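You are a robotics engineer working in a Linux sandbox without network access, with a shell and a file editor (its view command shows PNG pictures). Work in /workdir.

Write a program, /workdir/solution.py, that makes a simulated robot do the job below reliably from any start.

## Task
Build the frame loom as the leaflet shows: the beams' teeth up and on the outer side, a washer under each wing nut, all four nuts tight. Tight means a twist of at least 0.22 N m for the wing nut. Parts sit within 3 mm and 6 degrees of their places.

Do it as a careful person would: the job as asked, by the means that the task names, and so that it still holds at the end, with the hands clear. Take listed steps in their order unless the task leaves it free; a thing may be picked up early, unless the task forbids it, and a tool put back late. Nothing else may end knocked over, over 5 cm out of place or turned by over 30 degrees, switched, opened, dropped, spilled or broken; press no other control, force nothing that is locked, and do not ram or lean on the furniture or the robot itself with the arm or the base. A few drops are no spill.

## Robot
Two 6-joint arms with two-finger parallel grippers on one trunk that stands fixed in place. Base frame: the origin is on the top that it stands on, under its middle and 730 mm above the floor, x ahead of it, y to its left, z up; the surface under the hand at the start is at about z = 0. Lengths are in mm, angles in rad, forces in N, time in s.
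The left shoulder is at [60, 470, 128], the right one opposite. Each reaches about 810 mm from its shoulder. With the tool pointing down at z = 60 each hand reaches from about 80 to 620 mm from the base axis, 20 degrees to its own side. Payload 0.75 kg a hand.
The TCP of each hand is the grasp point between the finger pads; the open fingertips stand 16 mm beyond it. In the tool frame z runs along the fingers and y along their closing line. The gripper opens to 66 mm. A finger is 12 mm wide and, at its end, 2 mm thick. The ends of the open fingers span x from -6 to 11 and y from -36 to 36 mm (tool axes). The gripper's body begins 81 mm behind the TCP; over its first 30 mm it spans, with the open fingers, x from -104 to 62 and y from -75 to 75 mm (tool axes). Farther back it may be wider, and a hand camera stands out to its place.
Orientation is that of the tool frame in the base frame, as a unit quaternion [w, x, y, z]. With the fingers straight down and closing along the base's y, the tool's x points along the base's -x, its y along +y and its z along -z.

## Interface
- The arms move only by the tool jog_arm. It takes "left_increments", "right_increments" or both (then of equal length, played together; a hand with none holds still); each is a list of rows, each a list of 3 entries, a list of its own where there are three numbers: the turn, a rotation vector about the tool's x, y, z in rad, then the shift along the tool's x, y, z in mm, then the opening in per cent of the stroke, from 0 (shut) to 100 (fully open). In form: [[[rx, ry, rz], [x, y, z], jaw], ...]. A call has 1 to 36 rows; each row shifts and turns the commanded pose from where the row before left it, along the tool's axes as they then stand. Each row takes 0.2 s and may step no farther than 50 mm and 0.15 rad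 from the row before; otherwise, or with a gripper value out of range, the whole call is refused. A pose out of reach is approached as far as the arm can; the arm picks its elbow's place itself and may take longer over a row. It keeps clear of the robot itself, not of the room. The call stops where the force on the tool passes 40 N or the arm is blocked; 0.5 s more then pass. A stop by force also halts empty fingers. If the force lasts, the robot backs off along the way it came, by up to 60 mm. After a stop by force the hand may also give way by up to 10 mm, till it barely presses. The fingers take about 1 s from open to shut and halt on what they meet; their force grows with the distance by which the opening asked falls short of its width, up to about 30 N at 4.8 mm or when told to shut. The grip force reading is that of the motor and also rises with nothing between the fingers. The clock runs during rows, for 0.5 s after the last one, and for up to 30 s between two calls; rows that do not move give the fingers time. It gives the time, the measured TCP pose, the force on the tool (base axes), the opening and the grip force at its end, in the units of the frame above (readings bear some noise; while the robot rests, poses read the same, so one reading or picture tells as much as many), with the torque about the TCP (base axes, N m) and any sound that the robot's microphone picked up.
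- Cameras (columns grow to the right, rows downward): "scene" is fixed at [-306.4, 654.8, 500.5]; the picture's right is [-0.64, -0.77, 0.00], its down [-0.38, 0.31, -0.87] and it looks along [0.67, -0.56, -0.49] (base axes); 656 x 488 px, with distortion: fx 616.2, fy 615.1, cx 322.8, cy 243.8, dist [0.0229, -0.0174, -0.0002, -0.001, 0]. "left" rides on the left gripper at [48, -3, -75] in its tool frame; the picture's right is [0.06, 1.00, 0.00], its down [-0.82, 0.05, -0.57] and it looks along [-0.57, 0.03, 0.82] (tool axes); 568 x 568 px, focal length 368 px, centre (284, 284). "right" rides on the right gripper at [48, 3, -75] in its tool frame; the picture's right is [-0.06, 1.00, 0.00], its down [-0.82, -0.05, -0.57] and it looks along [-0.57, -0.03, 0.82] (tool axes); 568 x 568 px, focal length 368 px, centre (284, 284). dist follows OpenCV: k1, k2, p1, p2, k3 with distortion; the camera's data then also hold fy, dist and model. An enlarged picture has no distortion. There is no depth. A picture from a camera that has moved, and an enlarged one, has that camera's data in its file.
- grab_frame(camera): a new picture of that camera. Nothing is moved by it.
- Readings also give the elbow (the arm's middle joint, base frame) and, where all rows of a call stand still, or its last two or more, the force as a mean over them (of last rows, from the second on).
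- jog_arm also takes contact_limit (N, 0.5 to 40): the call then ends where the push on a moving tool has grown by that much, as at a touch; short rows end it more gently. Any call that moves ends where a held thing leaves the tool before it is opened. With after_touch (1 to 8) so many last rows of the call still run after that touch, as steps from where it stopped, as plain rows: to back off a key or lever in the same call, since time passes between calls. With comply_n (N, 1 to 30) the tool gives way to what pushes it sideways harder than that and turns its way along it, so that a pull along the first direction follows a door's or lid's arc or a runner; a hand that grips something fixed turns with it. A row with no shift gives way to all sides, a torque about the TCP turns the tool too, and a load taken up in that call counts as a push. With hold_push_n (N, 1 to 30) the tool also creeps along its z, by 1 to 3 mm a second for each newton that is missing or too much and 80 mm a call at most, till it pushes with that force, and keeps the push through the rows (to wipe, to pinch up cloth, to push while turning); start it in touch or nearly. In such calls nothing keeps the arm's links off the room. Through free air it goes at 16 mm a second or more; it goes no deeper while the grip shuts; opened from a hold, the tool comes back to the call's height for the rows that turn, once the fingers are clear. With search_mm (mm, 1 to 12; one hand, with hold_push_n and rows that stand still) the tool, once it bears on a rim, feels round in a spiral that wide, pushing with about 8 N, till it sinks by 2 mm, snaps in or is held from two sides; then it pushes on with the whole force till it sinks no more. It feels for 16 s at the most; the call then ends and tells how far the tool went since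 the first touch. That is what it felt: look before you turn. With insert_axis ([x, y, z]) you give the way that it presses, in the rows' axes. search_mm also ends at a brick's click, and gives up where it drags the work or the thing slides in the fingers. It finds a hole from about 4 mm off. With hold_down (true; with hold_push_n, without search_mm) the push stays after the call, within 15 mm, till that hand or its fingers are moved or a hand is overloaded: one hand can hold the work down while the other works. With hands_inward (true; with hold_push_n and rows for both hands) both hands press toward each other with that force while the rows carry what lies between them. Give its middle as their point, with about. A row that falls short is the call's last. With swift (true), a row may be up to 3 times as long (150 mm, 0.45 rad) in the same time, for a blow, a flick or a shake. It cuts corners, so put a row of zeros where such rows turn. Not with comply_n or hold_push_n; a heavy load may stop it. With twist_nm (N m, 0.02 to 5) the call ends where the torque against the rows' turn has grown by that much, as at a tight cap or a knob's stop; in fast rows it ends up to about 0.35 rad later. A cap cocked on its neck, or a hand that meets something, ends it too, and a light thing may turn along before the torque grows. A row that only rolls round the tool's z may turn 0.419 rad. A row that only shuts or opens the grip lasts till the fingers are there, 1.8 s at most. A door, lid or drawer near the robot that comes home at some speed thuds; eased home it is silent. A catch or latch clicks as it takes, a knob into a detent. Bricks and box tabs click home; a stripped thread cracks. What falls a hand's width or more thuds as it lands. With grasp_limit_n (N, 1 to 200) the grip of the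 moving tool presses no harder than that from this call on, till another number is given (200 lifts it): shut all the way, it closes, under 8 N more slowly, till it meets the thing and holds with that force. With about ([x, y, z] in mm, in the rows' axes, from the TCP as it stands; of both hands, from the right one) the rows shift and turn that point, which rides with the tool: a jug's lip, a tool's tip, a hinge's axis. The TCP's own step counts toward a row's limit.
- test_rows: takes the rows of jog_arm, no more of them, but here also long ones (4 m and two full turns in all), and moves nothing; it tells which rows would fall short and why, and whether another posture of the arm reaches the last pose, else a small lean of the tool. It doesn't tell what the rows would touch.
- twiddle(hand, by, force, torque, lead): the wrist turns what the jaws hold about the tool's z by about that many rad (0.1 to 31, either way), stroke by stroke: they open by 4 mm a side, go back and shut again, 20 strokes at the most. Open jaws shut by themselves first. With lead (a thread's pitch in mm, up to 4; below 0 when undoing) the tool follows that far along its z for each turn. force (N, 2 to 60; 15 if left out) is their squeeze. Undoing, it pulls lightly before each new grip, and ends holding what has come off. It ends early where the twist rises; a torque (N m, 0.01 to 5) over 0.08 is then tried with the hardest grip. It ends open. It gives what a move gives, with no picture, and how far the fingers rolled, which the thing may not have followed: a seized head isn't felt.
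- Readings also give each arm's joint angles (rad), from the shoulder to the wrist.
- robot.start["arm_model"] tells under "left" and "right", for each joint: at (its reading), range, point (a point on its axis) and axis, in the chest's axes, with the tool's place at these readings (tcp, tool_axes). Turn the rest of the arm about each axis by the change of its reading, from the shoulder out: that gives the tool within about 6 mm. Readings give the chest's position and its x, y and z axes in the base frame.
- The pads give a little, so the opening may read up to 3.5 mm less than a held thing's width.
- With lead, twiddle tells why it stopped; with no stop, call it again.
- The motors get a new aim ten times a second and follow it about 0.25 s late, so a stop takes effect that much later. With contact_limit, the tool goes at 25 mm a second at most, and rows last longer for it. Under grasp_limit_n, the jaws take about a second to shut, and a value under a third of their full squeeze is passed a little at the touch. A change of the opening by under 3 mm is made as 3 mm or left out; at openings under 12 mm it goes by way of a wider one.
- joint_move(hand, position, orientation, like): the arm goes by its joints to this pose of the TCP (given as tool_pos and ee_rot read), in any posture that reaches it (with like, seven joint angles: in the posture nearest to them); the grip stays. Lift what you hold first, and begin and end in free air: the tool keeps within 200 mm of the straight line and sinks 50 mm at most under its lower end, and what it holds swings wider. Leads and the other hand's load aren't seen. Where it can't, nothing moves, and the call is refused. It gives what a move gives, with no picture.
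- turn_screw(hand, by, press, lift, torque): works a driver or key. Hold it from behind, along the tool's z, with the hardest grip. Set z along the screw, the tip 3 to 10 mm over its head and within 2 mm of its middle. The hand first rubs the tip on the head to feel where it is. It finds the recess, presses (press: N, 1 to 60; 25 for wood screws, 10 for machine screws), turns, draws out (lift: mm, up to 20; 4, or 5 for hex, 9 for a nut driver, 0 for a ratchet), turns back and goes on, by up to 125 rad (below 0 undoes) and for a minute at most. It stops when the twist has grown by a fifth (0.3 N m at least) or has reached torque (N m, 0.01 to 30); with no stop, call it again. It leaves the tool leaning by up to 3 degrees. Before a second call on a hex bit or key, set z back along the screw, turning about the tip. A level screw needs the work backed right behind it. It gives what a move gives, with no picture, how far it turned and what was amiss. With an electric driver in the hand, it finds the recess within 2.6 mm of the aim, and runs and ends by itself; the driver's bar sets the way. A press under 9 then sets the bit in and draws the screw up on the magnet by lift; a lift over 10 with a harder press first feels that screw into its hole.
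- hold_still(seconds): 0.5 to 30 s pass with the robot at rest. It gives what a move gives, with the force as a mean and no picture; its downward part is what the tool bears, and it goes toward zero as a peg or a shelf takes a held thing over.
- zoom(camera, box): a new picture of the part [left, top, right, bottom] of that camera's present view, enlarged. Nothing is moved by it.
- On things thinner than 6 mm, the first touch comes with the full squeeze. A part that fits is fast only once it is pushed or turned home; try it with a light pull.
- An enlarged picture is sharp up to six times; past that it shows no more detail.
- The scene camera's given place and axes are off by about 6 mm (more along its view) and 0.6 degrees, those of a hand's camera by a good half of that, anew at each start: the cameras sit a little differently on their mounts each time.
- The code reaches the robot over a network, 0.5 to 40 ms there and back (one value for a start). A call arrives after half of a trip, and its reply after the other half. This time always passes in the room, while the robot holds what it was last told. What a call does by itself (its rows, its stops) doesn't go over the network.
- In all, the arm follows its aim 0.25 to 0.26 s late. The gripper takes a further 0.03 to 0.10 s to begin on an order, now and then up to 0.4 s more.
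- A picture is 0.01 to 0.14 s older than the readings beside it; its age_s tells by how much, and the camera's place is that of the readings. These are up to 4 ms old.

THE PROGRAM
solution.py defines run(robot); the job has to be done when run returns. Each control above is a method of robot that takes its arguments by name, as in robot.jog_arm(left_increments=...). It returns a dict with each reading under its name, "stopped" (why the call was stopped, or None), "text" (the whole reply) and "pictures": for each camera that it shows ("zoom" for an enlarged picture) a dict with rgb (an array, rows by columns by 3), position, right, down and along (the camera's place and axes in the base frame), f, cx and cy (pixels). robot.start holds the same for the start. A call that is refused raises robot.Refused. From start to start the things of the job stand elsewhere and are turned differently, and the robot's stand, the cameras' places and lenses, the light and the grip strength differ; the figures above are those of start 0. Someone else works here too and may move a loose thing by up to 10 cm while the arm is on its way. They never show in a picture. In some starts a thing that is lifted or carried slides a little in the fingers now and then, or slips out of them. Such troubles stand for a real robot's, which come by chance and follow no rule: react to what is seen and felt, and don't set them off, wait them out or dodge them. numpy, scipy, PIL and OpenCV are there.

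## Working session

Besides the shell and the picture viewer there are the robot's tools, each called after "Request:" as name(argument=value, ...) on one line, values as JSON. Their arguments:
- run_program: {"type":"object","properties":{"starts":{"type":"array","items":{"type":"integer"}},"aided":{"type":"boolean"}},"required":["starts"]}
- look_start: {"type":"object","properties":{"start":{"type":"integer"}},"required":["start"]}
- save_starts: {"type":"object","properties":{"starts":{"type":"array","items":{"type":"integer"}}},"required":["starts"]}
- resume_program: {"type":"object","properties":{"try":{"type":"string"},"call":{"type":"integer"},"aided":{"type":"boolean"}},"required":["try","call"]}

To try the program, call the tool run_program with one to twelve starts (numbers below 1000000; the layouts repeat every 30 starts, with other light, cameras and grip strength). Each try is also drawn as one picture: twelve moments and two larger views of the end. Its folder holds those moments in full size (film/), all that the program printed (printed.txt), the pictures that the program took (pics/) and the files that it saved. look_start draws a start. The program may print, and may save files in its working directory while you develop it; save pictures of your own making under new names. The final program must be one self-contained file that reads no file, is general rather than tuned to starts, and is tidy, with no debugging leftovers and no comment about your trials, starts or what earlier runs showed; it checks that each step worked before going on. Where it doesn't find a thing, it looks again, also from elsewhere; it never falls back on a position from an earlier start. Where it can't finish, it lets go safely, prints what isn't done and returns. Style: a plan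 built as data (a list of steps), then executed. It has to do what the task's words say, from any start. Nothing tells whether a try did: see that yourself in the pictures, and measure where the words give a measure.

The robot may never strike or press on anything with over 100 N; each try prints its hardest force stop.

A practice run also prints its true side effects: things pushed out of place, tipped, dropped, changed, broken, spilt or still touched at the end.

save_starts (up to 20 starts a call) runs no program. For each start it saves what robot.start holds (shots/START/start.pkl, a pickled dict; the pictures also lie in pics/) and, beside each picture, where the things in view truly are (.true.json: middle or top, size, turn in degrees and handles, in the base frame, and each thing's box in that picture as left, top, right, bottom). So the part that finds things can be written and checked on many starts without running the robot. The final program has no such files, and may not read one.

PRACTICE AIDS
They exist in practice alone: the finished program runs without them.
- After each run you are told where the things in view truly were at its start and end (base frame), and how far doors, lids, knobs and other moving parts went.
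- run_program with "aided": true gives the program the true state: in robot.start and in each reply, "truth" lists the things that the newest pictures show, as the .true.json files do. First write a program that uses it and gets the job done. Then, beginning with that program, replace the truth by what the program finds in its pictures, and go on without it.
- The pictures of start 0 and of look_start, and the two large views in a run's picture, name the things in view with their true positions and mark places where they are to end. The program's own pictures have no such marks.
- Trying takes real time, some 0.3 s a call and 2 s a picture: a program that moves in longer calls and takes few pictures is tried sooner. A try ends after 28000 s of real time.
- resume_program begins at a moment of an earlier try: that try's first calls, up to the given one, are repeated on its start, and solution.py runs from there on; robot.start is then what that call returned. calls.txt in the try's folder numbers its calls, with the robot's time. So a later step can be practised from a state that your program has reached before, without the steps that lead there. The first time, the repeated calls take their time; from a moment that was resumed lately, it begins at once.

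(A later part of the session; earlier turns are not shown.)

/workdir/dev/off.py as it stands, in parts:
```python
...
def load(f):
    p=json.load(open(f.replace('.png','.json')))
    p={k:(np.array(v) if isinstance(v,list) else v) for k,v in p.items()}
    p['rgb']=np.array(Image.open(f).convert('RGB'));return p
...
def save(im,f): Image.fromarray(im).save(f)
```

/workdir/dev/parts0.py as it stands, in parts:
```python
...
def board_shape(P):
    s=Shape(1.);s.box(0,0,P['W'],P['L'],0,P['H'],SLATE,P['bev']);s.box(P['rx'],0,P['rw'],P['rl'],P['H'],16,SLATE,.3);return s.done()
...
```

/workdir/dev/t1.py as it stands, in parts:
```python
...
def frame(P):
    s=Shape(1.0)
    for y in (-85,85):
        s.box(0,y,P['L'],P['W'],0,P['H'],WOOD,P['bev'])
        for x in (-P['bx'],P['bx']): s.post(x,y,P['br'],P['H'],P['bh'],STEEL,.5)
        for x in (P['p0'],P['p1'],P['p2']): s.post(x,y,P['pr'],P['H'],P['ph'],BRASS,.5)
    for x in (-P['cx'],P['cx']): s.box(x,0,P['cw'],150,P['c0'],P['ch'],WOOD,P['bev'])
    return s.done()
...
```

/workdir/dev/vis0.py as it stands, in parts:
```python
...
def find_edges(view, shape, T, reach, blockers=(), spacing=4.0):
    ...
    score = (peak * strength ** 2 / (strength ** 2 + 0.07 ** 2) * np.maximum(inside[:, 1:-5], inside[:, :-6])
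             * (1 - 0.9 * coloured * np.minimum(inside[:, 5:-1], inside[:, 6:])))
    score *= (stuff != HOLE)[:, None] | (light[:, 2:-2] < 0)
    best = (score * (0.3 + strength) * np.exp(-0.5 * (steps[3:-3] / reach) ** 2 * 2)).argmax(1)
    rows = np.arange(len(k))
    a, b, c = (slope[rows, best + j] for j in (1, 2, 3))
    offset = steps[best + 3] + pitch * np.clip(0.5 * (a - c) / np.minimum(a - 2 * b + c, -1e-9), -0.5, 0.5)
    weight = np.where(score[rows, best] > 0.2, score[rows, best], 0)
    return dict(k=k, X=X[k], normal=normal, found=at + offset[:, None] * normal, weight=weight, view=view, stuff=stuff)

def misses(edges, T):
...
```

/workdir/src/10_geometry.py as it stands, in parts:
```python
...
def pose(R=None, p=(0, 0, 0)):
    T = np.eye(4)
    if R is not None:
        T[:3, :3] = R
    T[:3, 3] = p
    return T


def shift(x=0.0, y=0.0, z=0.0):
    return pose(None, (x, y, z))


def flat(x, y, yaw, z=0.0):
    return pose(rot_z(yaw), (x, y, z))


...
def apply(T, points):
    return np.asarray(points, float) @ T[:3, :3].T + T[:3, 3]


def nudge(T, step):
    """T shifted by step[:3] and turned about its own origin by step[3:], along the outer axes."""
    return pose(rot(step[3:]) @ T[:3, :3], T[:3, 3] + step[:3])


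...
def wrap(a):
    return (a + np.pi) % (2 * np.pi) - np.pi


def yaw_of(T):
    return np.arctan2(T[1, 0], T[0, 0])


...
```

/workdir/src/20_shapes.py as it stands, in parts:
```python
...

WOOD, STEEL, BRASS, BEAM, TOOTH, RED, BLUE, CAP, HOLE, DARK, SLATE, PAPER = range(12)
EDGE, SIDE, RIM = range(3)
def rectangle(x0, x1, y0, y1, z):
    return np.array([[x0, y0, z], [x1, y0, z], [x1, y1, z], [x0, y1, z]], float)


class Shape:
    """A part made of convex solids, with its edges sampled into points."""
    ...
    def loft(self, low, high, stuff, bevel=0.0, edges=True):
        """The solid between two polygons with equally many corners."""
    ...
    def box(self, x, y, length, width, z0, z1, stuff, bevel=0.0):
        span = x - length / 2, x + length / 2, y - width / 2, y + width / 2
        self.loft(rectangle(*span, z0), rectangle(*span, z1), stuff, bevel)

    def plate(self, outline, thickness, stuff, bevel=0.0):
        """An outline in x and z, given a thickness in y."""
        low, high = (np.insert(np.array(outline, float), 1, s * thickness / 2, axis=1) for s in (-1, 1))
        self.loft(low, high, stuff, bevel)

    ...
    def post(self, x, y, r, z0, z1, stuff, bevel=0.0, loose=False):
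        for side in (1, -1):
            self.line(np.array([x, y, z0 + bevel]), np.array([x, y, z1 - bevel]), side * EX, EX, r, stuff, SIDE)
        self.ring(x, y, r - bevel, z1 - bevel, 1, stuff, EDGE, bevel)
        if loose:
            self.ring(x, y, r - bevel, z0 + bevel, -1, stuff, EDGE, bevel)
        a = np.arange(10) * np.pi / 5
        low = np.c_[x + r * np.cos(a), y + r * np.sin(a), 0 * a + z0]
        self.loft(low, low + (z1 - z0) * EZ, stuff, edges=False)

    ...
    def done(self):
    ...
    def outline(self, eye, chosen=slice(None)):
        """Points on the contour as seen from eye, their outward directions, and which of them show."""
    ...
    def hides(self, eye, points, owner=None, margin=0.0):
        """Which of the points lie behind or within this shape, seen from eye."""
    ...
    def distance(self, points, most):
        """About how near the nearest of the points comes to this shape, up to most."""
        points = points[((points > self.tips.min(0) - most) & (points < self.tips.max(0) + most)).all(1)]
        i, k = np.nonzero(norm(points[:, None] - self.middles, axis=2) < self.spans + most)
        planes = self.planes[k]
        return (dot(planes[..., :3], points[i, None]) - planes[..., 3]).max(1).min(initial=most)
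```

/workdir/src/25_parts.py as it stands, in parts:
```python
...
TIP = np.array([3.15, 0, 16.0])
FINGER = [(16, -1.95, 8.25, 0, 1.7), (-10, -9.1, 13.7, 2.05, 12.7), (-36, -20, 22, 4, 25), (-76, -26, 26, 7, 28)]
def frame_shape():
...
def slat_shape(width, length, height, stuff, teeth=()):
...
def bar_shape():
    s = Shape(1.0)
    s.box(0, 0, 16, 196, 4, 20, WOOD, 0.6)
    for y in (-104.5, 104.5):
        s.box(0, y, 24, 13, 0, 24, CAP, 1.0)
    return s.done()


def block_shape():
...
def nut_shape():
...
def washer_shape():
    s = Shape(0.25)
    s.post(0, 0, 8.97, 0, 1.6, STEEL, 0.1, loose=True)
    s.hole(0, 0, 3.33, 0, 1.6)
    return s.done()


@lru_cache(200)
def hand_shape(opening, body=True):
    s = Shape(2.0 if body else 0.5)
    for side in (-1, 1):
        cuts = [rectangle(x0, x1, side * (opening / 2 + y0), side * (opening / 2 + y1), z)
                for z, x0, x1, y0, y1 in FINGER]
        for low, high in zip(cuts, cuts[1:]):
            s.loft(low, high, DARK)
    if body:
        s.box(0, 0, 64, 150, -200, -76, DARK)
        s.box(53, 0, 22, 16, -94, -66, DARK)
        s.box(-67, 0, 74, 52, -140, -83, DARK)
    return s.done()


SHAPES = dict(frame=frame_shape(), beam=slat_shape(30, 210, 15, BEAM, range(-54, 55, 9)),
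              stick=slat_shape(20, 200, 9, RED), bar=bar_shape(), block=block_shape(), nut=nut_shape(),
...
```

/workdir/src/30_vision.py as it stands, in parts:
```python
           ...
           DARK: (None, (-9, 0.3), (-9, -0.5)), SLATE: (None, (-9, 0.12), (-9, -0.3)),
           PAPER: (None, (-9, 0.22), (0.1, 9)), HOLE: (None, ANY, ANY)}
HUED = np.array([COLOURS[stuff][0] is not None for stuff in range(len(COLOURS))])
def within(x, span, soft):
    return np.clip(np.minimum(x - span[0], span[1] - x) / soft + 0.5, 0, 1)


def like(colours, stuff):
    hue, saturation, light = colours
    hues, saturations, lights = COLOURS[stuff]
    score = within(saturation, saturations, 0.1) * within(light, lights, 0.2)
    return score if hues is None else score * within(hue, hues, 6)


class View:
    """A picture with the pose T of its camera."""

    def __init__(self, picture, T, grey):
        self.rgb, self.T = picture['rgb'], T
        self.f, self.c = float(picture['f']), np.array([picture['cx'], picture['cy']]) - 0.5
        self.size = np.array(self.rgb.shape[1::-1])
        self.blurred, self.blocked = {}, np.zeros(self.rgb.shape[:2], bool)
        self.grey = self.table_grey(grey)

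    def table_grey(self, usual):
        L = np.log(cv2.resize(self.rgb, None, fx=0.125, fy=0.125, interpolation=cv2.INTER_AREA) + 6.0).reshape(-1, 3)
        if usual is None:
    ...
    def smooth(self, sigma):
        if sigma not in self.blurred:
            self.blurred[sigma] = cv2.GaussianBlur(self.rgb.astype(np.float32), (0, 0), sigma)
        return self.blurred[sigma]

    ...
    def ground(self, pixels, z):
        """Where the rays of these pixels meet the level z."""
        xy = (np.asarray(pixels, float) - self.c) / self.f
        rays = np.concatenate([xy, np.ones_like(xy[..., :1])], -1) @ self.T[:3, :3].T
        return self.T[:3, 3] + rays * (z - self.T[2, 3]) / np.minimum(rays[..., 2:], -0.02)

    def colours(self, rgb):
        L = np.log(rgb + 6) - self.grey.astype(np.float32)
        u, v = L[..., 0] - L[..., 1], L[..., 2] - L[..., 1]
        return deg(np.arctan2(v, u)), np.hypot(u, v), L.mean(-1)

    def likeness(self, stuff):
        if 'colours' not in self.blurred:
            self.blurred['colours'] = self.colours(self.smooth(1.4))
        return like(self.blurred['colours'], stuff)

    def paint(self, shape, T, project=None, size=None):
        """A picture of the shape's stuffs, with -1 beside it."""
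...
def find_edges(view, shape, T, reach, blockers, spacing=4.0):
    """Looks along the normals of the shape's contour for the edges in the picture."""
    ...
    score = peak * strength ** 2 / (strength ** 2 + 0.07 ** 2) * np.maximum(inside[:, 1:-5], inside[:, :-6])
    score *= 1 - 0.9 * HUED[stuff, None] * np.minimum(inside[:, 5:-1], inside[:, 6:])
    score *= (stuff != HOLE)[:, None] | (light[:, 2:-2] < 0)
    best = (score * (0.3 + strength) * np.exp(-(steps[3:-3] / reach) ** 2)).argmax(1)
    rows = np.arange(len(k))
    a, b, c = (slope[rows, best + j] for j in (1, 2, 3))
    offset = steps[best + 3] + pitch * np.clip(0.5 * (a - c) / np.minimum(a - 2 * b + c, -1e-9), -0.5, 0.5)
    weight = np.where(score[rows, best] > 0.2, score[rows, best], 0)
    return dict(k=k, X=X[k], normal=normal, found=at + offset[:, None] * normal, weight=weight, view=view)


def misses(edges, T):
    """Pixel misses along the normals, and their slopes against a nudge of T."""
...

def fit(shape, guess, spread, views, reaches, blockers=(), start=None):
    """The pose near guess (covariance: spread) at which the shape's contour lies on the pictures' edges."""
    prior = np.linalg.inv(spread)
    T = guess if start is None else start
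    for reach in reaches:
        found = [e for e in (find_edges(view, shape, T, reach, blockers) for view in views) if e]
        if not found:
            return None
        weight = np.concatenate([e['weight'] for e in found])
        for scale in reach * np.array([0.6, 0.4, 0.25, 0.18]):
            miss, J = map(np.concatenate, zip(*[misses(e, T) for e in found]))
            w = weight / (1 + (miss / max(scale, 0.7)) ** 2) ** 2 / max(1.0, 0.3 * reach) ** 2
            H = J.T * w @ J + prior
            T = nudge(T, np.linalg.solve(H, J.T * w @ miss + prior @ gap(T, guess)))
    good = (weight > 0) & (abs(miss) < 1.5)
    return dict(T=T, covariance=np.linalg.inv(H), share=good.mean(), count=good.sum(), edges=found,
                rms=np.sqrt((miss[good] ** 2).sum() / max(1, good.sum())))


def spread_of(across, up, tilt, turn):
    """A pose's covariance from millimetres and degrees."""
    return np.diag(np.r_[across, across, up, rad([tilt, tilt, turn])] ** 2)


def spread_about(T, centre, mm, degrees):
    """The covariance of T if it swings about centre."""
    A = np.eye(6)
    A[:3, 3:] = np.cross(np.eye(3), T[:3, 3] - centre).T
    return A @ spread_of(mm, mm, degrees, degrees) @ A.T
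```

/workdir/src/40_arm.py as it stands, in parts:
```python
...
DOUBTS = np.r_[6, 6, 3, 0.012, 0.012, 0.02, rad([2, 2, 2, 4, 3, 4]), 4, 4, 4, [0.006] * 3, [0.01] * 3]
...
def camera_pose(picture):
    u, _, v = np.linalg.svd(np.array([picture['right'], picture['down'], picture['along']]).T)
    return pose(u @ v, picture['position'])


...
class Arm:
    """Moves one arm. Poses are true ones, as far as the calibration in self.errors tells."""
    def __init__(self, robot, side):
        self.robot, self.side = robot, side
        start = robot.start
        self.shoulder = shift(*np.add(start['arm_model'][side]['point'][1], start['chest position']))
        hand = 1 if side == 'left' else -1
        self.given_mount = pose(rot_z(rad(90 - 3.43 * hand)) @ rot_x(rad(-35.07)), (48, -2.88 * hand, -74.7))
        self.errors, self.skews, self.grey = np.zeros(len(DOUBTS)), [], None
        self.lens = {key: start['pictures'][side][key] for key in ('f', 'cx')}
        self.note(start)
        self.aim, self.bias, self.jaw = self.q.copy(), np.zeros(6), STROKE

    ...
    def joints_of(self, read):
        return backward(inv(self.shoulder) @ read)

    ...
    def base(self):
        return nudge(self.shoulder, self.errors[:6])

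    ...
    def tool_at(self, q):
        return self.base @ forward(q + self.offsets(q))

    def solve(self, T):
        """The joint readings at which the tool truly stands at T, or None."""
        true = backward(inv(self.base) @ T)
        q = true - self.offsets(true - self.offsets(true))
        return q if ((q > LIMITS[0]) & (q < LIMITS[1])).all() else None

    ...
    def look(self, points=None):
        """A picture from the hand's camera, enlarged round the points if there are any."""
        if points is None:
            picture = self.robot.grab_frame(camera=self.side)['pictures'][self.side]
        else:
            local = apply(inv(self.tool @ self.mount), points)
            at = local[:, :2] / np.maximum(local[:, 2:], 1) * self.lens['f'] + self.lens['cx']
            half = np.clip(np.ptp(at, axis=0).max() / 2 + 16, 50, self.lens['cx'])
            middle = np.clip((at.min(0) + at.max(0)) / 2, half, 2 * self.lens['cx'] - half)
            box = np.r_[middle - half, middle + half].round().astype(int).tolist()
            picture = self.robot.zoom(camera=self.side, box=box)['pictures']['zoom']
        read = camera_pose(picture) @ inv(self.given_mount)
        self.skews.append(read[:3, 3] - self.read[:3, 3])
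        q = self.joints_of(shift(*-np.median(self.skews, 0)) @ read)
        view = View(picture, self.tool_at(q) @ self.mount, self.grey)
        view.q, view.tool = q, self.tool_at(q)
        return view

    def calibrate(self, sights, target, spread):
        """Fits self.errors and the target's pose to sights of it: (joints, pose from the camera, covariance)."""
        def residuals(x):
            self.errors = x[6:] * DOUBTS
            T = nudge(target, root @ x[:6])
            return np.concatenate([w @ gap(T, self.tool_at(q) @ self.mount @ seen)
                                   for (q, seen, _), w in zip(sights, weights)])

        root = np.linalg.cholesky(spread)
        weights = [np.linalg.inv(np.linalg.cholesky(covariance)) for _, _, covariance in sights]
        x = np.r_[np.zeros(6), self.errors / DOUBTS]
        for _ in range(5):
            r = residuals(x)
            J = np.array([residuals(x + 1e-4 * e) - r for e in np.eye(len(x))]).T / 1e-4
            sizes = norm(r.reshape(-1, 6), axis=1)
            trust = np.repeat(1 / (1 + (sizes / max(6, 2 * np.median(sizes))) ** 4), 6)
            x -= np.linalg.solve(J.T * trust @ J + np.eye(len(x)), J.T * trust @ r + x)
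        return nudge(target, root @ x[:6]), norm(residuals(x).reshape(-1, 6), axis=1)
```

View /workdir/tmp/a.jpg

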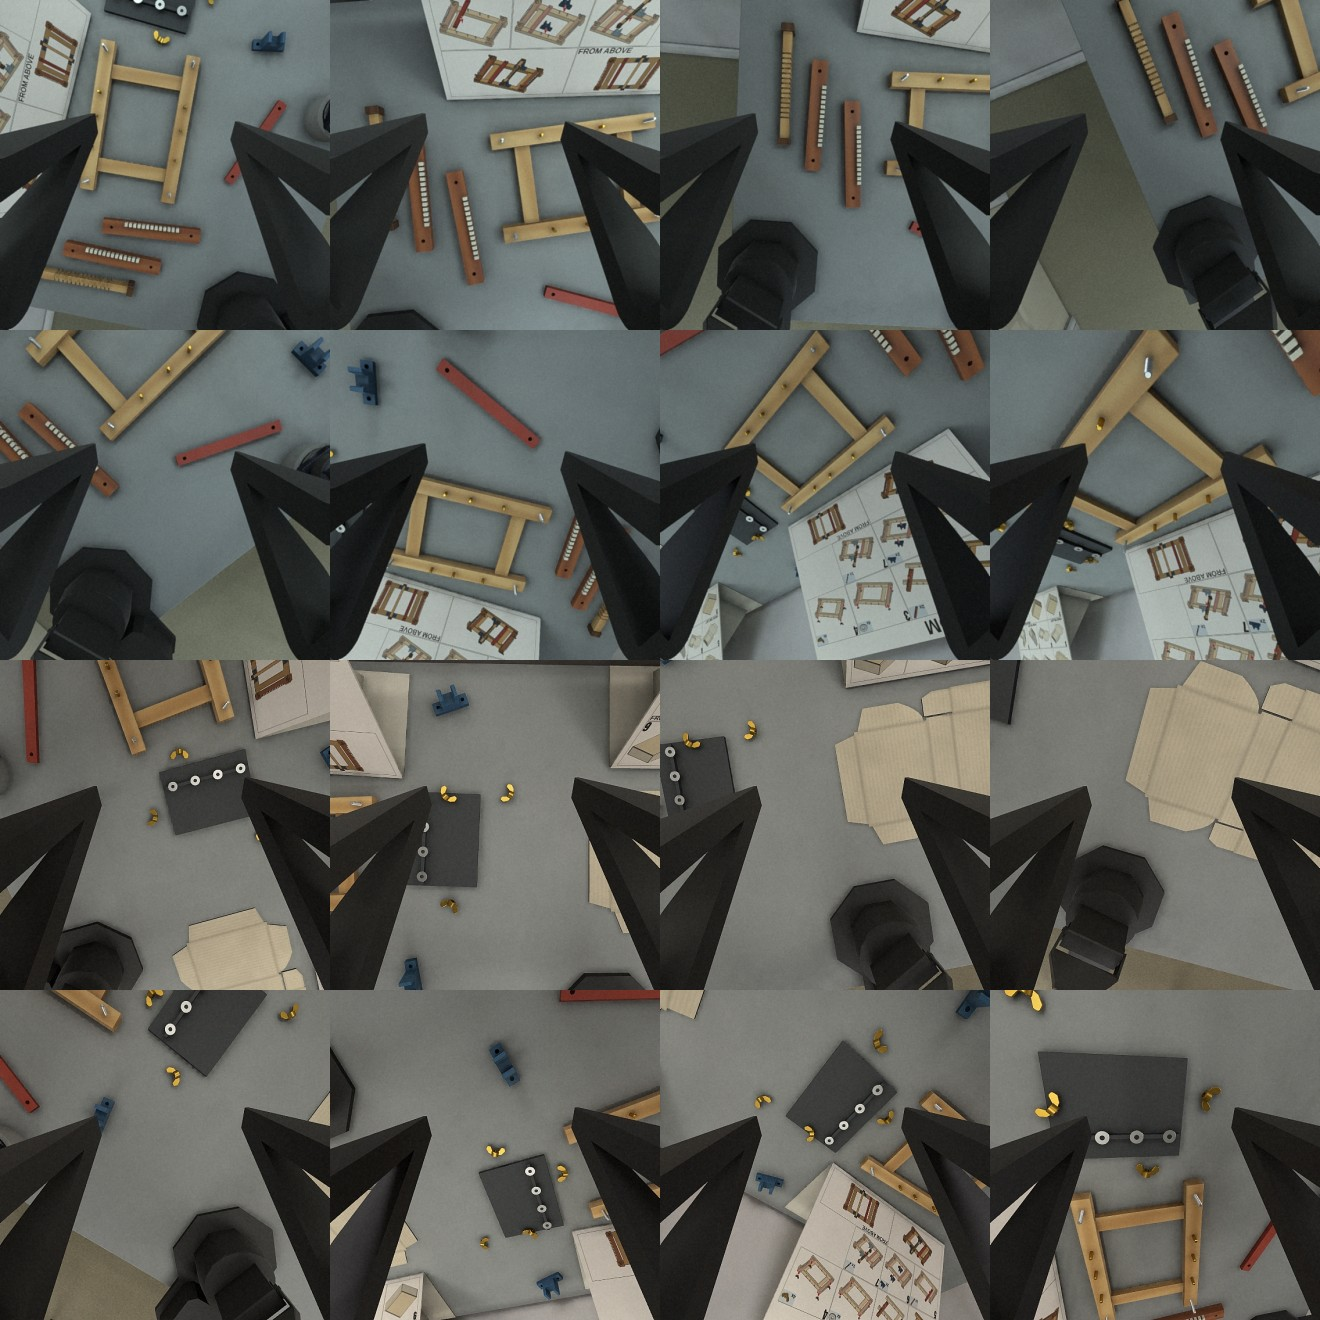

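```bash
cd /workdir; python - <<'E'
import re
p='src/25_parts.py';s=open(p).read()
s=s[:s.index('SHAPES = dict(')]+'''def board_shape():
    s = Shape(1.0)
    s.box(0, 0, 130, 170, 0, 8, SLATE, 0.8)
    s.box(-32, 0, 5, 150, 8, 16, SLATE)
    return s.done()


def leaflet_shape():
    s = Shape(2.0)
    s.plate([(0, 0), (2, 0), (142, 262), (140, 263)], 420, PAPER)
    return s.done()


def stand_shape():
    """The robot's trunk and the feet of its arms."""
    s = Shape(2.0)
    s.post(0, 0, 55, 0, 110, DARK)
    s.loft(rectangle(-35, 20, -25, 25, 100), rectangle(-215, -160, -25, 25, 600), DARK)
    for y in (-470, 470):
        s.post(60, y, 112, 0, 25, DARK)
        s.post(60, y, 75, 0, 150, DARK)
    return s.done()


class Kind:
    """A sort of thing: how many there are, the stuffs it is known by, and the ways it can lie."""

    def __init__(self, name, count, shape, stuffs, period, rests=((0, 0, 0),)):
        self.name, self.count, self.shape, self.stuffs, self.period = name, count, shape, stuffs, rad(period)
        self.rests = []
        for turn in rests:
            T = pose(rot(rad(turn))) @ shift(*-shape.middle)
            self.rests.append(shift(z=-apply(T, shape.tips)[:, 2].min()) @ T)


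FRAME = Kind('frame', 1, frame_shape(), [WOOD, BRASS], 360)
WARP_BEAM = Kind('warp beam', 2, slat_shape(30, 210, 15, BEAM, range(-54, 55, 9)), [BEAM], 360)
STICK = Kind('lease stick', 1, slat_shape(20, 200, 9, RED), [RED], 180)
BAR = Kind('heddle bar', 1, bar_shape(), [WOOD, CAP], 180)
BLOCK = Kind('heddle block', 2, block_shape(), [BLUE], 360, [(0, 0, 0), (90, 0, 0)])
NUT = Kind('wing nut', 4, nut_shape(), [BRASS], 360, [(0, 0, 0), (90, 0, 0)])
WASHER = Kind('washer', 4, washer_shape(), [SHINY], 1)
BOARD = Kind('parts board', 1, board_shape(), [SLATE], 180)
LEAFLET = Kind('leaflet', 1, leaflet_shape(), [PAPER], 360)
STAND = Kind('stand', 1, stand_shape(), [DARK], 360)
KINDS = [FRAME, BOARD, LEAFLET, WARP_BEAM, STICK, BAR, BLOCK, NUT, WASHER]
'''
s=s.replace("s.post(0, 0, 8.97, 0, 1.6, STEEL, 0.1, loose=True)","s.post(0, 0, 8.97, 0, 1.6, SHINY, 0.1, loose=True)")
open(p,'w').write(s)
p='src/20_shapes.py';s=open(p).read()
s=s.replace("SLATE, PAPER = range(12)","SLATE, PAPER, SHINY = range(13)")
s=s.replace("a = np.arange(10) * np.pi / 5","a = np.arange(12) * np.pi / 6")
open(p,'w').write(s)
p='src/30_vision.py';s=open(p).read()
s=s.replace("PAPER: (None, (-9, 0.22), (0.1, 9)), HOLE","PAPER: (None, (-9, 0.22), (0.1, 9)), SHINY: (None, (-9, 0.22), (-0.6, 9)), HOLE")
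s=s.replace('''        if 'colours' not in self.blurred:
            self.blurred['colours'] = self.colours(self.smooth(1.4))
        return like(self.blurred['colours'], stuff)
''','''        if 'colours' not in self.cache:
            self.cache['colours'] = self.colours(self.smooth(1.2))
        if ('like', stuff) not in self.cache:
            score = like(self.cache['colours'], stuff)
            if stuff == SHINY:
                width = int(12 * self.f / self.T[2, 3]) | 1
                rise = cv2.morphologyEx(self.cache['colours'][2], cv2.MORPH_TOPHAT, np.ones((width, width)))
                score *= within(rise, (0.2, 9), 0.15)
            self.cache['like', stuff] = score.astype(np.float32)
        return self.cache['like', stuff]

    def scale(self, point):
        """Pixels to the millimetre at this point."""
        return self.f / max(20.0, self.pixels(point)[1])

    def cover(self, shape, T, mm):
        """The pixels that the shape covers, with a rim."""
        width = int(2 * mm * self.scale(apply(T, shape.middle))) | 1
        return cv2.dilate((self.paint(shape, T) >= 0).astype(np.uint8), np.ones((width, width))) > 0
''').replace('self.blurred','self.cache')
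s=s.replace('''    return dict(k=k, X=X[k], normal=normal, found=at + offset[:, None] * normal, weight=weight, view=view)''',
'''    return dict(k=k, X=X[k], normal=normal, found=at + offset[:, None] * normal, weight=weight, view=view,
                leeway=np.maximum(1.5, 0.3 * view.f / depth[k]))''')
s=s[:s.index('def fit(')]+'''class Fit:
    """The pose near guess (covariance: spread) at which the shape's contour lies on the pictures' edges."""

    def __init__(self, shape, guess, spread, views, mm, blockers=()):
        self.T, self.covariance, self.share, self.count = guess, spread, 0.0, 0
        prior = np.linalg.inv(spread)
        scale = max(view.scale(apply(guess, shape.middle)) for view in views)
        first, last = np.clip(mm * scale, 5, 80), max(3.0, 0.5 * scale)
        for reach in np.r_[np.geomspace(first, last, 2 + int(2 * np.log(max(1, first / last)))), last]:
            self.edges = [e for e in (find_edges(view, shape, self.T, reach, blockers) for view in views) if e]
            if not self.edges:
                return
            weight, leeway = (np.concatenate([e[key] for e in self.edges]) for key in ('weight', 'leeway'))
            for soft in reach * np.array([0.6, 0.4, 0.25, 0.18]):
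                miss, J = map(np.concatenate, zip(*[misses(e, self.T) for e in self.edges]))
                w = weight / (1 + (miss / np.maximum(soft, leeway / 2)) ** 2) ** 2 / max(1.0, 0.3 * reach) ** 2
                H = J.T * w @ J + prior
                self.T = nudge(self.T, np.linalg.solve(H, J.T * w @ miss + prior @ gap(self.T, guess)))
        good = (weight > 0) & (abs(miss) < leeway)
        self.covariance, self.share, self.count = np.linalg.inv(H), good.mean(), good.sum()


'''+s[s.index('def spread_of'):]+'''

def patches(view, kind, free, level):
    """The middles of the patches of the kind's colour, largest first, with their share of its size."""
    mask = ((view.likeness(kind.stuffs[0]) > 0.5) & free).astype(np.uint8)
    mask = cv2.morphologyEx(mask, cv2.MORPH_CLOSE, np.ones((5, 5)))
    _, _, stats, middles = cv2.connectedComponentsWithStats(mask)
    sides = np.sort(np.ptp(kind.shape.tips, axis=0))
    found = []
    for area, middle in zip(stats[1:, 4], middles[1:]):
        point = view.ground(middle, level + kind.shape.middle[2])
        share = area / view.scale(point) ** 2 / (sides[1] * sides[2])
        if 0.1 < share < 2.5 and area > 25 and norm(point - view.T[:3, 3]) < 650:
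            found.append((share, point))
    return sorted(found, key=lambda patch: -patch[0])


def match(view, kind, centre, free, level):
    """The likeliest poses near centre, by laying the kind's outline on its colours."""
    half, play, grain = 56, 36, kind.shape.size / 40
    steps = np.arange(-half - play, half + play) * grain
    plane = np.stack(np.meshgrid(centre[0] + steps, centre[1] + steps, centre[2]), -1)[:, :, 0]
    at = view.pixels(plane)[0].astype(np.float32)
    layers = {stuff: cv2.remap((view.likeness(stuff) - 0.4) * free, at, None, cv2.INTER_LINEAR)
              for stuff in kind.stuffs}

    def project(points):
        pixels, depth = view.pixels(points)
        return (view.ground(pixels, centre[2]) - centre)[:, :2] / grain + half, depth

    peaks = []
    for rest in kind.rests:
        ring = []
        for yaw in np.arange(0, kind.period, rad(5 if kind.shape.size > 50 else 15)):
            T = flat(centre[0], centre[1], yaw, level) @ rest
            stencil = view.paint(kind.shape, T, project, (2 * half, 2 * half))
            score = sum(cv2.matchTemplate(layer, (stencil == stuff).astype(np.float32), cv2.TM_CCORR)
                        for stuff, layer in layers.items())
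            _, best, _, (i, j) = cv2.minMaxLoc(score)
            ring.append((best, shift((i - play) * grain, (j - play) * grain) @ T))
        peaks += [peak for i, peak in enumerate(ring)
                  if peak[0] >= max(ring[i - 1][0], ring[(i + 1) % len(ring)][0])]
    peaks.sort(key=lambda peak: -peak[0])
    return [T for score, T in peaks[:4] if score > 0.85 * peaks[0][0] > 0]


def filling(view, kind, T, free):
    """How much of the thing shows in the picture, and how much of that has the right colour."""
    painted = view.paint(kind.shape, T)
    whole = view.paint(kind.shape, T, lambda points: (view.pixels(points)[0] / 4 + 200, view.pixels(points)[1]),
                       (540, 540))
    shows = (painted == kind.stuffs[0]) & free
    if not shows.any():
        return 0.0, 0.0
    return shows.sum() / max(shows.sum(), 16 * (whole == kind.stuffs[0]).sum()), view.likeness(kind.stuffs[0])[shows].mean()
'''
open(p,'w').write(s)
p='src/40_arm.py';s=open(p).read()
s=s[:s.index('        read = camera_pose(picture) @ inv')]+'''        read = camera_pose(picture) @ inv(self.given_mount)
        self.skews.append(read[:3, 3] - self.read[:3, 3])
        view = View(picture, self.grey)
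        view.q, view.opening = self.joints_of(shift(*-np.median(self.skews, 0)) @ read), self.opening
        return self.place(view)

    def place(self, view):
        """Gives the view its camera's pose by the present calibration, and masks the fingers."""
        view.tool = self.tool_at(view.q)
        view.T = view.tool @ self.mount
        fingers = view.paint(hand_shape(round(view.opening), False), view.tool) >= 0
        width = int((1.2 if self.calibrated else 7) * view.f / 100) * 2 + 1
        view.blocked = cv2.dilate(fingers.astype(np.uint8), np.ones((width, width))) > 0
        return view

    def calibrate(self, sights):
        """Fits self.errors, and the places of the things seen, to the sights of them.

        A sight is (thing, joints, its pose from the camera, covariance); the fingers' thing is None.
        """
        marks = list(dict.fromkeys(thing for thing, *_ in sights if thing))
        before = [thing.T for thing in marks]
        weights = [np.linalg.inv(np.linalg.cholesky(sight[3])) for sight in sights]

        def residuals(x):
            self.errors = x[:len(DOUBTS)] * DOUBTS
            for thing, T, (dx, dy, turn) in zip(marks, before, x[len(DOUBTS):].reshape(-1, 3)):
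                thing.local = nudge(T, thing.doubt * np.array([dx, dy, 0, 0, 0, turn / 300]))
            return np.concatenate([w @ (gap(thing.T, self.tool_at(q) @ self.mount @ seen) if thing
                                        else gap(shift(*TIP), self.mount @ seen @ shift(*TIP)))
                                   for (thing, q, seen, _), w in zip(sights, weights)])

        x = np.r_[self.errors / DOUBTS, np.zeros(3 * len(marks))]
        for _ in range(4):
            r = residuals(x)
            J = np.array([residuals(x + 1e-4 * e) - r for e in np.eye(len(x))]).T / 1e-4
            sizes = norm(r.reshape(-1, 6), axis=1)
            trust = np.repeat(1 / (1 + (sizes / max(6, 2.5 * np.median(sizes))) ** 4), 6)
            x -= np.linalg.solve(J.T * trust @ J + np.eye(len(x)), J.T * trust @ r + x)
        return norm(residuals(x).reshape(-1, 6), axis=1)
'''
s=s.replace("self.errors, self.skews, self.grey = np.zeros(len(DOUBTS)), [], None","self.errors, self.calibrated, self.skews, self.grey = np.zeros(len(DOUBTS)), False, [], None")
open(p,'w').write(s)
p='src/30_vision.py';s=open(p).read()
s=s.replace('''    """A picture with the pose T of its camera."""

    def __init__(self, picture, T, grey):
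        self.rgb, self.T = picture['rgb'], T''','''    """A picture, the pose T of its camera, and the pixels that the fingers block."""

    def __init__(self, picture, grey):
        self.rgb, self.T = picture['rgb'], None''')
open(p,'w').write(s)
E
cat > dev/base.py <<'E'
import sys,os,pickle,time,glob,json
for _f in sorted(glob.glob('/workdir/src/[1-8]*.py')): exec(compile(open(_f).read(),_f,'exec'))
np.set_printoptions(precision=2,suppress=True,linewidth=160)
def draw(v,s,T,im=None,col=(0,255,0),k=1):
    im=cv2.resize(v.rgb,None,fx=k,fy=k,interpolation=cv2.INTER_CUBIC) if im is None else im
    eye=apply(inv(T),v.T[:3,3]);X,o,m=s.outline(eye);X=X[m];m=~s.hides(eye,X+.2*o[m],s.owner[m],-.1);at,d=v.pixels(apply(T,X[m]))
    for u in np.round((at[d>5]+.5)*k-.5).astype(int):
        if 0<=u[0]<im.shape[1] and 0<=u[1]<im.shape[0]: im[u[1],u[0]]=col
    return im
def sheet(ims,cols,f,size=None):
    from PIL import Image
    ims=[cv2.resize(i,(size,size),interpolation=cv2.INTER_AREA) if size else i for i in ims]
    while len(ims)%cols: ims.append(0*ims[0])
    Image.fromarray(np.vstack([np.hstack(ims[i:i+cols]) for i in range(0,len(ims),cols)])).save(f,quality=90)
def loadviews(run,tag,arm):
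    out=[]
    for d in pickle.load(open(f'/workdir/runs/{run}/views.pkl','rb')):
        if d['tag']==tag and d['side']==arm.side:
            v=View(dict(rgb=cv2.imdecode(d['rgb'],1),f=d['f'],cx=d['c'][0]+.5,cy=d['c'][1]+.5),arm.grey);v.q=d['q'];v.opening=d['opening'];out.append(arm.place(v))
    return out
E
cat > src/50_bench.py <<'E'


# ---------------------------------------------------------------- what lies on the bench

class Thing:
    """A thing whose pose is kept relative to its parent: the table (None), a hand or the frame."""

    def __init__(self, kind, T):
        self.kind, self.shape, self.parent, self.local, self.doubt = kind, kind.shape, None, T, 50.0

    @property
    def T(self):
        return self.local if self.parent is None else self.parent.T @ self.local

    @property
    def middle(self):
        return apply(self.T, self.shape.middle)

    def attach(self, parent, T):
        self.parent, self.local = parent, T if parent is None else inv(parent.T) @ T


def levelled(T):
    return flat(T[0, 3], T[1, 3], yaw_of(T))


class Bench:
    """Finds the things and keeps track of them."""

    def __init__(self):
        self.things = [Thing(STAND, np.eye(4))]

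    def all(self, kind):
        return [thing for thing in self.things if thing.kind is kind]

    def missing(self, kind):
        return kind.count - len(self.all(kind))

    def blockers(self, but):
        return [(thing.shape, thing.T) for thing in self.things if thing is not but]

    def unexplained(self, view, but=None):
        free = ~view.blocked
        for thing in self.things:
            if thing is not but and thing.kind is not BOARD:
                free &= ~view.cover(thing.shape, thing.T, 4 if thing.shape.size > 150 else 2)
        return free

    def level_at(self, kind, point):
        """The height at which a small thing lies at this point."""
        for board in self.all(BOARD):
            if kind in (NUT, WASHER) and board.shape.distance(apply(inv(board.T), [[*point[:2], 4]]), 5) < 0:
                return 16.0 if kind is WASHER else 8.0
        return 0.0

    def detect(self, view, kind, spread, free, blockers=(), near=None, radius=0):
        """Fits of the kind to the patches of its colour."""
        free, fits = free.copy(), []
        spots = patches(view, kind, free, 0)
        if near is not None:
            spots = [spot for spot in spots if norm(spot[1][:2] - near[:2]) < radius + kind.shape.size]
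        for _, point in spots[:kind.count + 3]:
            if any(kind.shape.distance(apply(inv(f.T), [point]), 8) < 8 for f in fits):
                continue
            level = self.level_at(kind, point)
            point = view.ground(view.pixels(point)[0], level + kind.shape.middle[2])
            tries = [Fit(kind.shape, T, spread(T), [view], kind.shape.size / 10 + 1, blockers)
                     for T in match(view, kind, point, free, level)]
            for f in sorted(tries, key=lambda f: -f.count * f.share)[:1]:
                f.shows, f.fill = filling(view, kind, f.T, free)
                TRACE.append((kind.name, f.share, f.shows, f.fill, f.count, apply(f.T, kind.shape.middle), view, f.T))
                if f.share > 0.5 and f.shows > 0.45 and f.fill > 0.55:
                    fits.append(f)
                    free &= ~view.cover(kind.shape, f.T, 2)
        return fits

    def calibrate(self, arm, views, fingers):
        """Calibrates the arm on pictures of the big things of which there is only one."""
        tips = hand_shape(round(fingers.opening), False).tip_part()
        fingers.blocked[:] = False
        f = Fit(tips, fingers.tool, spread_about(fingers.tool, fingers.T[:3, 3], 4, 0.4), [fingers], 8)
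        sights = []
        if f.share > 0.6:
            sights.append((None, None, inv(fingers.T) @ f.T, spread_of(0.1, 0.15, 0.5, 0.5)))
            arm.calibrate(sights)
            arm.calibrated = True
        for view in views:
            arm.place(view)

            def spread(T):
                return spread_about(T, view.T[:3, 3], 8, 4)

            for kind in (FRAME, BOARD, STICK, BAR):
                known = self.all(kind)
                fits = [Fit(kind.shape, thing.T, spread(thing.T), [view], 14) for thing in known]
                fits = [f for f in fits if f.share > 0.6 and f.count > 60]
                if not fits and (kind is FRAME or not known):
                    fits = self.detect(view, kind, spread, self.unexplained(view, *known))
                for f in fits[:1]:
                    if not known:
                        self.things.append(Thing(kind, levelled(f.T)))
                    sights.append((self.all(kind)[0], view.q, inv(view.T) @ f.T,
                                   f.covariance + spread_about(f.T, view.T[:3, 3], 0.15, 0.03)))
                    if kind is FRAME or kind is BOARD:
                        arm.calibrate(sights)
                        arm.place(view)
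            view.cache.clear()
        res = arm.calibrate(sights)
        print(arm.side, 'finger %.2f' % f.share, ' '.join('%s%.0f' % (s[0].kind.name[:1] if s[0] else 'F', r) for s, r in zip(sights, res)))
        for thing in self.things:
            thing.doubt = 0.5


TRACE = []
E
python - <<'E'
p='/workdir/src/20_shapes.py';s=open(p).read()
p2='/workdir/src/25_parts.py';t=open(p2).read()
t=t.replace('''@lru_cache(200)
def hand_shape(opening, body=True):
    s = Shape(2.0 if body else 0.5)
    for side in (-1, 1):
        cuts = [rectangle(x0, x1, side * (opening / 2 + y0), side * (opening / 2 + y1), z)
                for z, x0, x1, y0, y1 in FINGER]
        for low, high in zip(cuts, cuts[1:]):
            s.loft(low, high, DARK)
    if body:
        s.box(0, 0, 64, 150, -200, -76, DARK)
        s.box(53, 0, 22, 16, -94, -66, DARK)
        s.box(-67, 0, 74, 52, -140, -83, DARK)
    return s.done()
''','''@lru_cache(100)
def hand_shape(opening, body=True, step=2.0):
    s = Shape(step)
    for side in (-1, 1):
        cuts = [rectangle(x0, x1, side * (opening / 2 + y0), side * (opening / 2 + y1), z)
                for z, x0, x1, y0, y1 in FINGER]
        for low, high in zip(cuts, cuts[1:]):
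            s.loft(low, high, DARK)
    if body:
        s.box(0, 0, 64, 150, -200, -76, DARK)
        s.box(53, 0, 22, 16, -94, -66, DARK)
        s.box(-67, 0, 74, 52, -140, -83, DARK)
    s.done()
    s.lot[s.X[:, 2] < -4] = np.inf
    return s
''')
open(p2,'w').write(t)
p='/workdir/src/50_bench.py';s=open(p).read()
s=s.replace("hand_shape(round(fingers.opening), False).tip_part()","hand_shape(fingers.opening, False, 0.5)")
open(p,'w').write(s)
E
cat > dev/t28.py <<'E'
exec(open('/workdir/dev/base.py').read())
def prepare(st):
    run=f'012_start{st}';truth,start=pickle.load(open(f'runs/{run}/truth.pkl','rb'))
    class R: pass
    R.start=start;b=Bench();A={};V={}
    for side in ('left','right'):
        a=A[side]=Arm(R,side);a.grey=loadviews(run,'survey',a)[0].grey
        V[side]=loadviews(run,'survey',a);t=time.time();b.calibrate(a,V[side],loadviews(run,'finger',a)[0]);print('  %.1fs'%(time.time()-t),end='')
    return b,A,V,truth
if __name__=='__main__':
  for st in map(int,sys.argv[1:]):
    b,A,V,truth=prepare(st)
    for t in b.things[1:]:
        g=[u for u in truth if u['name'].endswith(t.kind.name)][0];print(t.kind.name,(t.middle-g['centre'])[:2].round(),round(deg(wrap(yaw_of(t.T)-rad(g['yaw'])))),end=' ')
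    print()
E
python dev/t28.py 11 1
```

```text
left finger 0.66 F1 f3 h3 f2 l2 f1 h5 f2 h4 f1 l2 f2 l1 f2 f2 p4 f1 f2 f2 f1 p3 f5 f3 f2 l2 f2 p3
  4.6sright finger 0.84 F5 f2089
  1.4sframe [ 5. -0.] 1 heddle bar [1. 3.] 1 lease stick [ 6. -0.] 1 parts board [8. 4.] -179 
left finger 0.91 F2 f2 l1 h4 f2 l1 f1 l4 h3 f1 h3 f2 l3 f4 l3 f1 f2 p3 l2 f2 f2 f1 f1 p4 f1 f3 f1 f1
  4.7sright finger 0.77 F1 f7 p2 l2 p3 p2 p2 f2 p1 f3 l2 f3 f3 p2 f4 h2 f4 p6 f4 p2 f2 p3
  2.8sframe [-3.  3.] 0 lease stick [-2.  0.] 0 heddle bar [-6.  2.] 1 parts board [-1.  3.] -180 
```

```bash
cd /workdir; python - <<'E'
p='/workdir/src/50_bench.py';s=open(p).read()
a=s.index("            for kind in (FRAME, BOARD, STICK, BAR):");b=s.index("            view.cache.clear()")
s=s[:a]+'''            for kind in (BOARD, FRAME, STICK, BAR) if arm.side == 'right' else (FRAME, BOARD, STICK, BAR):
                known = self.all(kind)
                fits = [Fit(kind.shape, thing.T, spread(thing.T), [view], 14) for thing in known]
                fits = [f for f in fits if f.share > 0.6 and f.count > 60]
                if not fits and (not known or len(sights) < 4):
                    fits = self.detect(view, kind, spread, self.unexplained(view, *known) if len(sights) > 3 else ~view.blocked)
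                    for thing in known:
                        for f in fits:
                            if abs(wrap(yaw_of(f.T) - yaw_of(thing.T))) > np.pi / 2:
                                f.T = f.T @ flat(0, 0, np.pi)
                        fits = [f for f in fits if norm(gap(f.T, thing.T) / [70, 70, 70, 0.3, 0.3, 0.3]) < 1]
'''+s[s.index("                for f in fits[:1]:"):]
open(p,'w').write(s)
E
python dev/t28.py 11 8 9 10 21 & python dev/t28.py 15 24 14 19 > tmp/o2; wait; cat tmp/o2
```

```text
left finger 0.66 F1 f3 h3 f2 l2 f1 h5 f2 h4 f1 l2 f2 l1 f2 f2 p4 f1 f2 f2 f1 p3 f5 f3 f2 l2 f2 p3
  4.7sright finger 0.89 F2 p6 f4 l2 p4 f1 f1 f4 p5 f2 p9 f2 f1 f4 p5 f2 p5 f3
  2.2sframe [5. 3.] 0 heddle bar [1. 3.] 1 lease stick [5. 1.] 1 parts board [6. 4.] -180 
left finger 0.76 F2 f3 l1 h3 f3 f1 h3 f1 h2 f1 l2 f1 l3 f2 f2 p3 f1 f2 f1 f2 p3 f3 f3 f2 f3 p3
  4.7sright finger 0.90 F1 p2 f5 l3 p3 l1 p2 f3 l1 f2 f3 f2 p10 f2 p3 f2 f3 h3 f3 p3 f4 p5 f2
  2.7sframe [ 5. 10.] 1 lease stick [5. 2.] 1 heddle bar [-4.  9.] 2 parts board [ 9. 10.] -178 
left finger 1.00 F2 f2 p1 l2 h3 f2 l2 f1 h3 f1 h2 f1 l1 f3 l3 f3 l3 f2 p3 l2 f2 f1 l2 f1 l3 f2 p3 l7 f1 f4 f0 l15 f3 l2
  4.7sright finger 0.90 F1 p5 f3 l2 p2 p3 p3 p2 f6 p2 f2 p1 f5 h2 f0 p15 f2 p15 f2 p16 f1 h3 p4 f4 p4 f4 f2
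  3.8sframe [21. 17.] 2 parts board [31. 15.] -177 lease stick [15. 13.] 3 heddle bar [ 4. 14.] -178 
left finger 1.00 F2 f2 p2 l2 h4 f2 l2 f2 h3 h4 f1 l2 f1 l2 f2 l2 f3 p3 l2 f1 f1 f1 l2 f2 p5 f1 f4 p3 f1 l3 f4 p3 l1
  4.9sright finger 0.88 F2 p2 f1 l2 p1 f1 l2 p2 l4 p5 f1 p3 f4 l2 p8 p10 f2 p3 f2 f3 h3 p5 f5 p4 f3 p11 f2
  3.5sframe [9. 8.] 1 parts board [12.  8.] -180 lease stick [9. 5.] -180 heddle bar [4. 6.] -179 
left finger 1.00 F2 f2 l2 h4 f2 l2 f1 h3 f1 h3 f1 l2 f2 l3 f1 l6 f2 p3 f2 f2 f1 l3 f1 p5 f1 f4 p2 f1 l9 f4 l2
  4.9sright finger 0.91 F2 p2 f3 l1 p5 f0 l2 p1 f2 l2 p5 f1 p11 f2 p6 f2 p7 f2 p6 f1 l2 f3 h3 p12 f3 f3 f3
  3.7sframe [-5. -8.] -1 lease stick [-6. -2.] 179 heddle bar [ 2. -8.] 178 parts board [-13.  -7.] 179 
left finger 0.74 F3 f2 p2 h4 f1 f9 l2 h2 f1 h3 f1 l4 f2 l3 f2 f4 p3 f2 f2 f4 f2 p3 f3 f2 p3 f2 f2 p3
  4.6sright finger 0.91 F1 p6 f3 p4 f2 p3 f2 f3 p5 f3 f2 f1 p10 f2 f3 p6 f3
  2.3sframe [-9. -5.] -1 parts board [-15.  -6.] 179 heddle bar [-2. -8.] 179 lease stick [-9.  0.] -2 
left finger 0.65 F2 f2 l2 h2 f2 l2 f1 h6 f2 h8 f2 l2 f1 l2 f1 f3 p3 f2 h3 f2 f1 l2 f2 p2 f3 f4 f1 f2 p2
  4.8sright finger 0.90 F1 p5 f5 l4 l3 l3 p4 f1 f4 l1 p4 p5 f3 p1 f2 l6 p6 f2 p13 f4 p4 f3 p2 f4
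  2.7sframe [ 6. 16.] 2 lease stick [7. 8.] -178 heddle bar [-7. 15.] -177 parts board [12. 17.] -178 
left finger 0.70 F39 f2 p4 l2 h4 f3 l2 f3 l2 h3 f1 h3 f3 l3 f1 l2 f2 f3 p4 f2 f3 f2 p5 f2 p4 f2 f3 p7 f3 p3 f2 p3
  5.4sright finger 0.87 F1 p4 p3 p5 p5 f6 p4 p7 f3 p4 p6 p4 f5
  2.0sframe [-4. -6.] 0 parts board [-9. -5.] 179 lease stick [-3. -3.] 179 heddle bar [-1. -5.] 180 
left finger 0.65 F2 f2 l2 f2 l3 f2 l1 h3 f2 l2 h3 f2 f2 f2 f1 p4 f1 l3 f2 f2 f2 p4 f1 h4 f3 f2 f1 p4
  4.9sright finger 0.90 F1 p3 f3 p1 f1 p2 f8 f1 f3 l2 p1 p4 f2 p2 f3 f3 l1 h2 f3 p2 f3 p2 f2
  3.1sframe [ 7. 11.] 1 lease stick [1. 5.] 1 heddle bar [-1. 10.] 1 parts board [12. 11.] -178 
```

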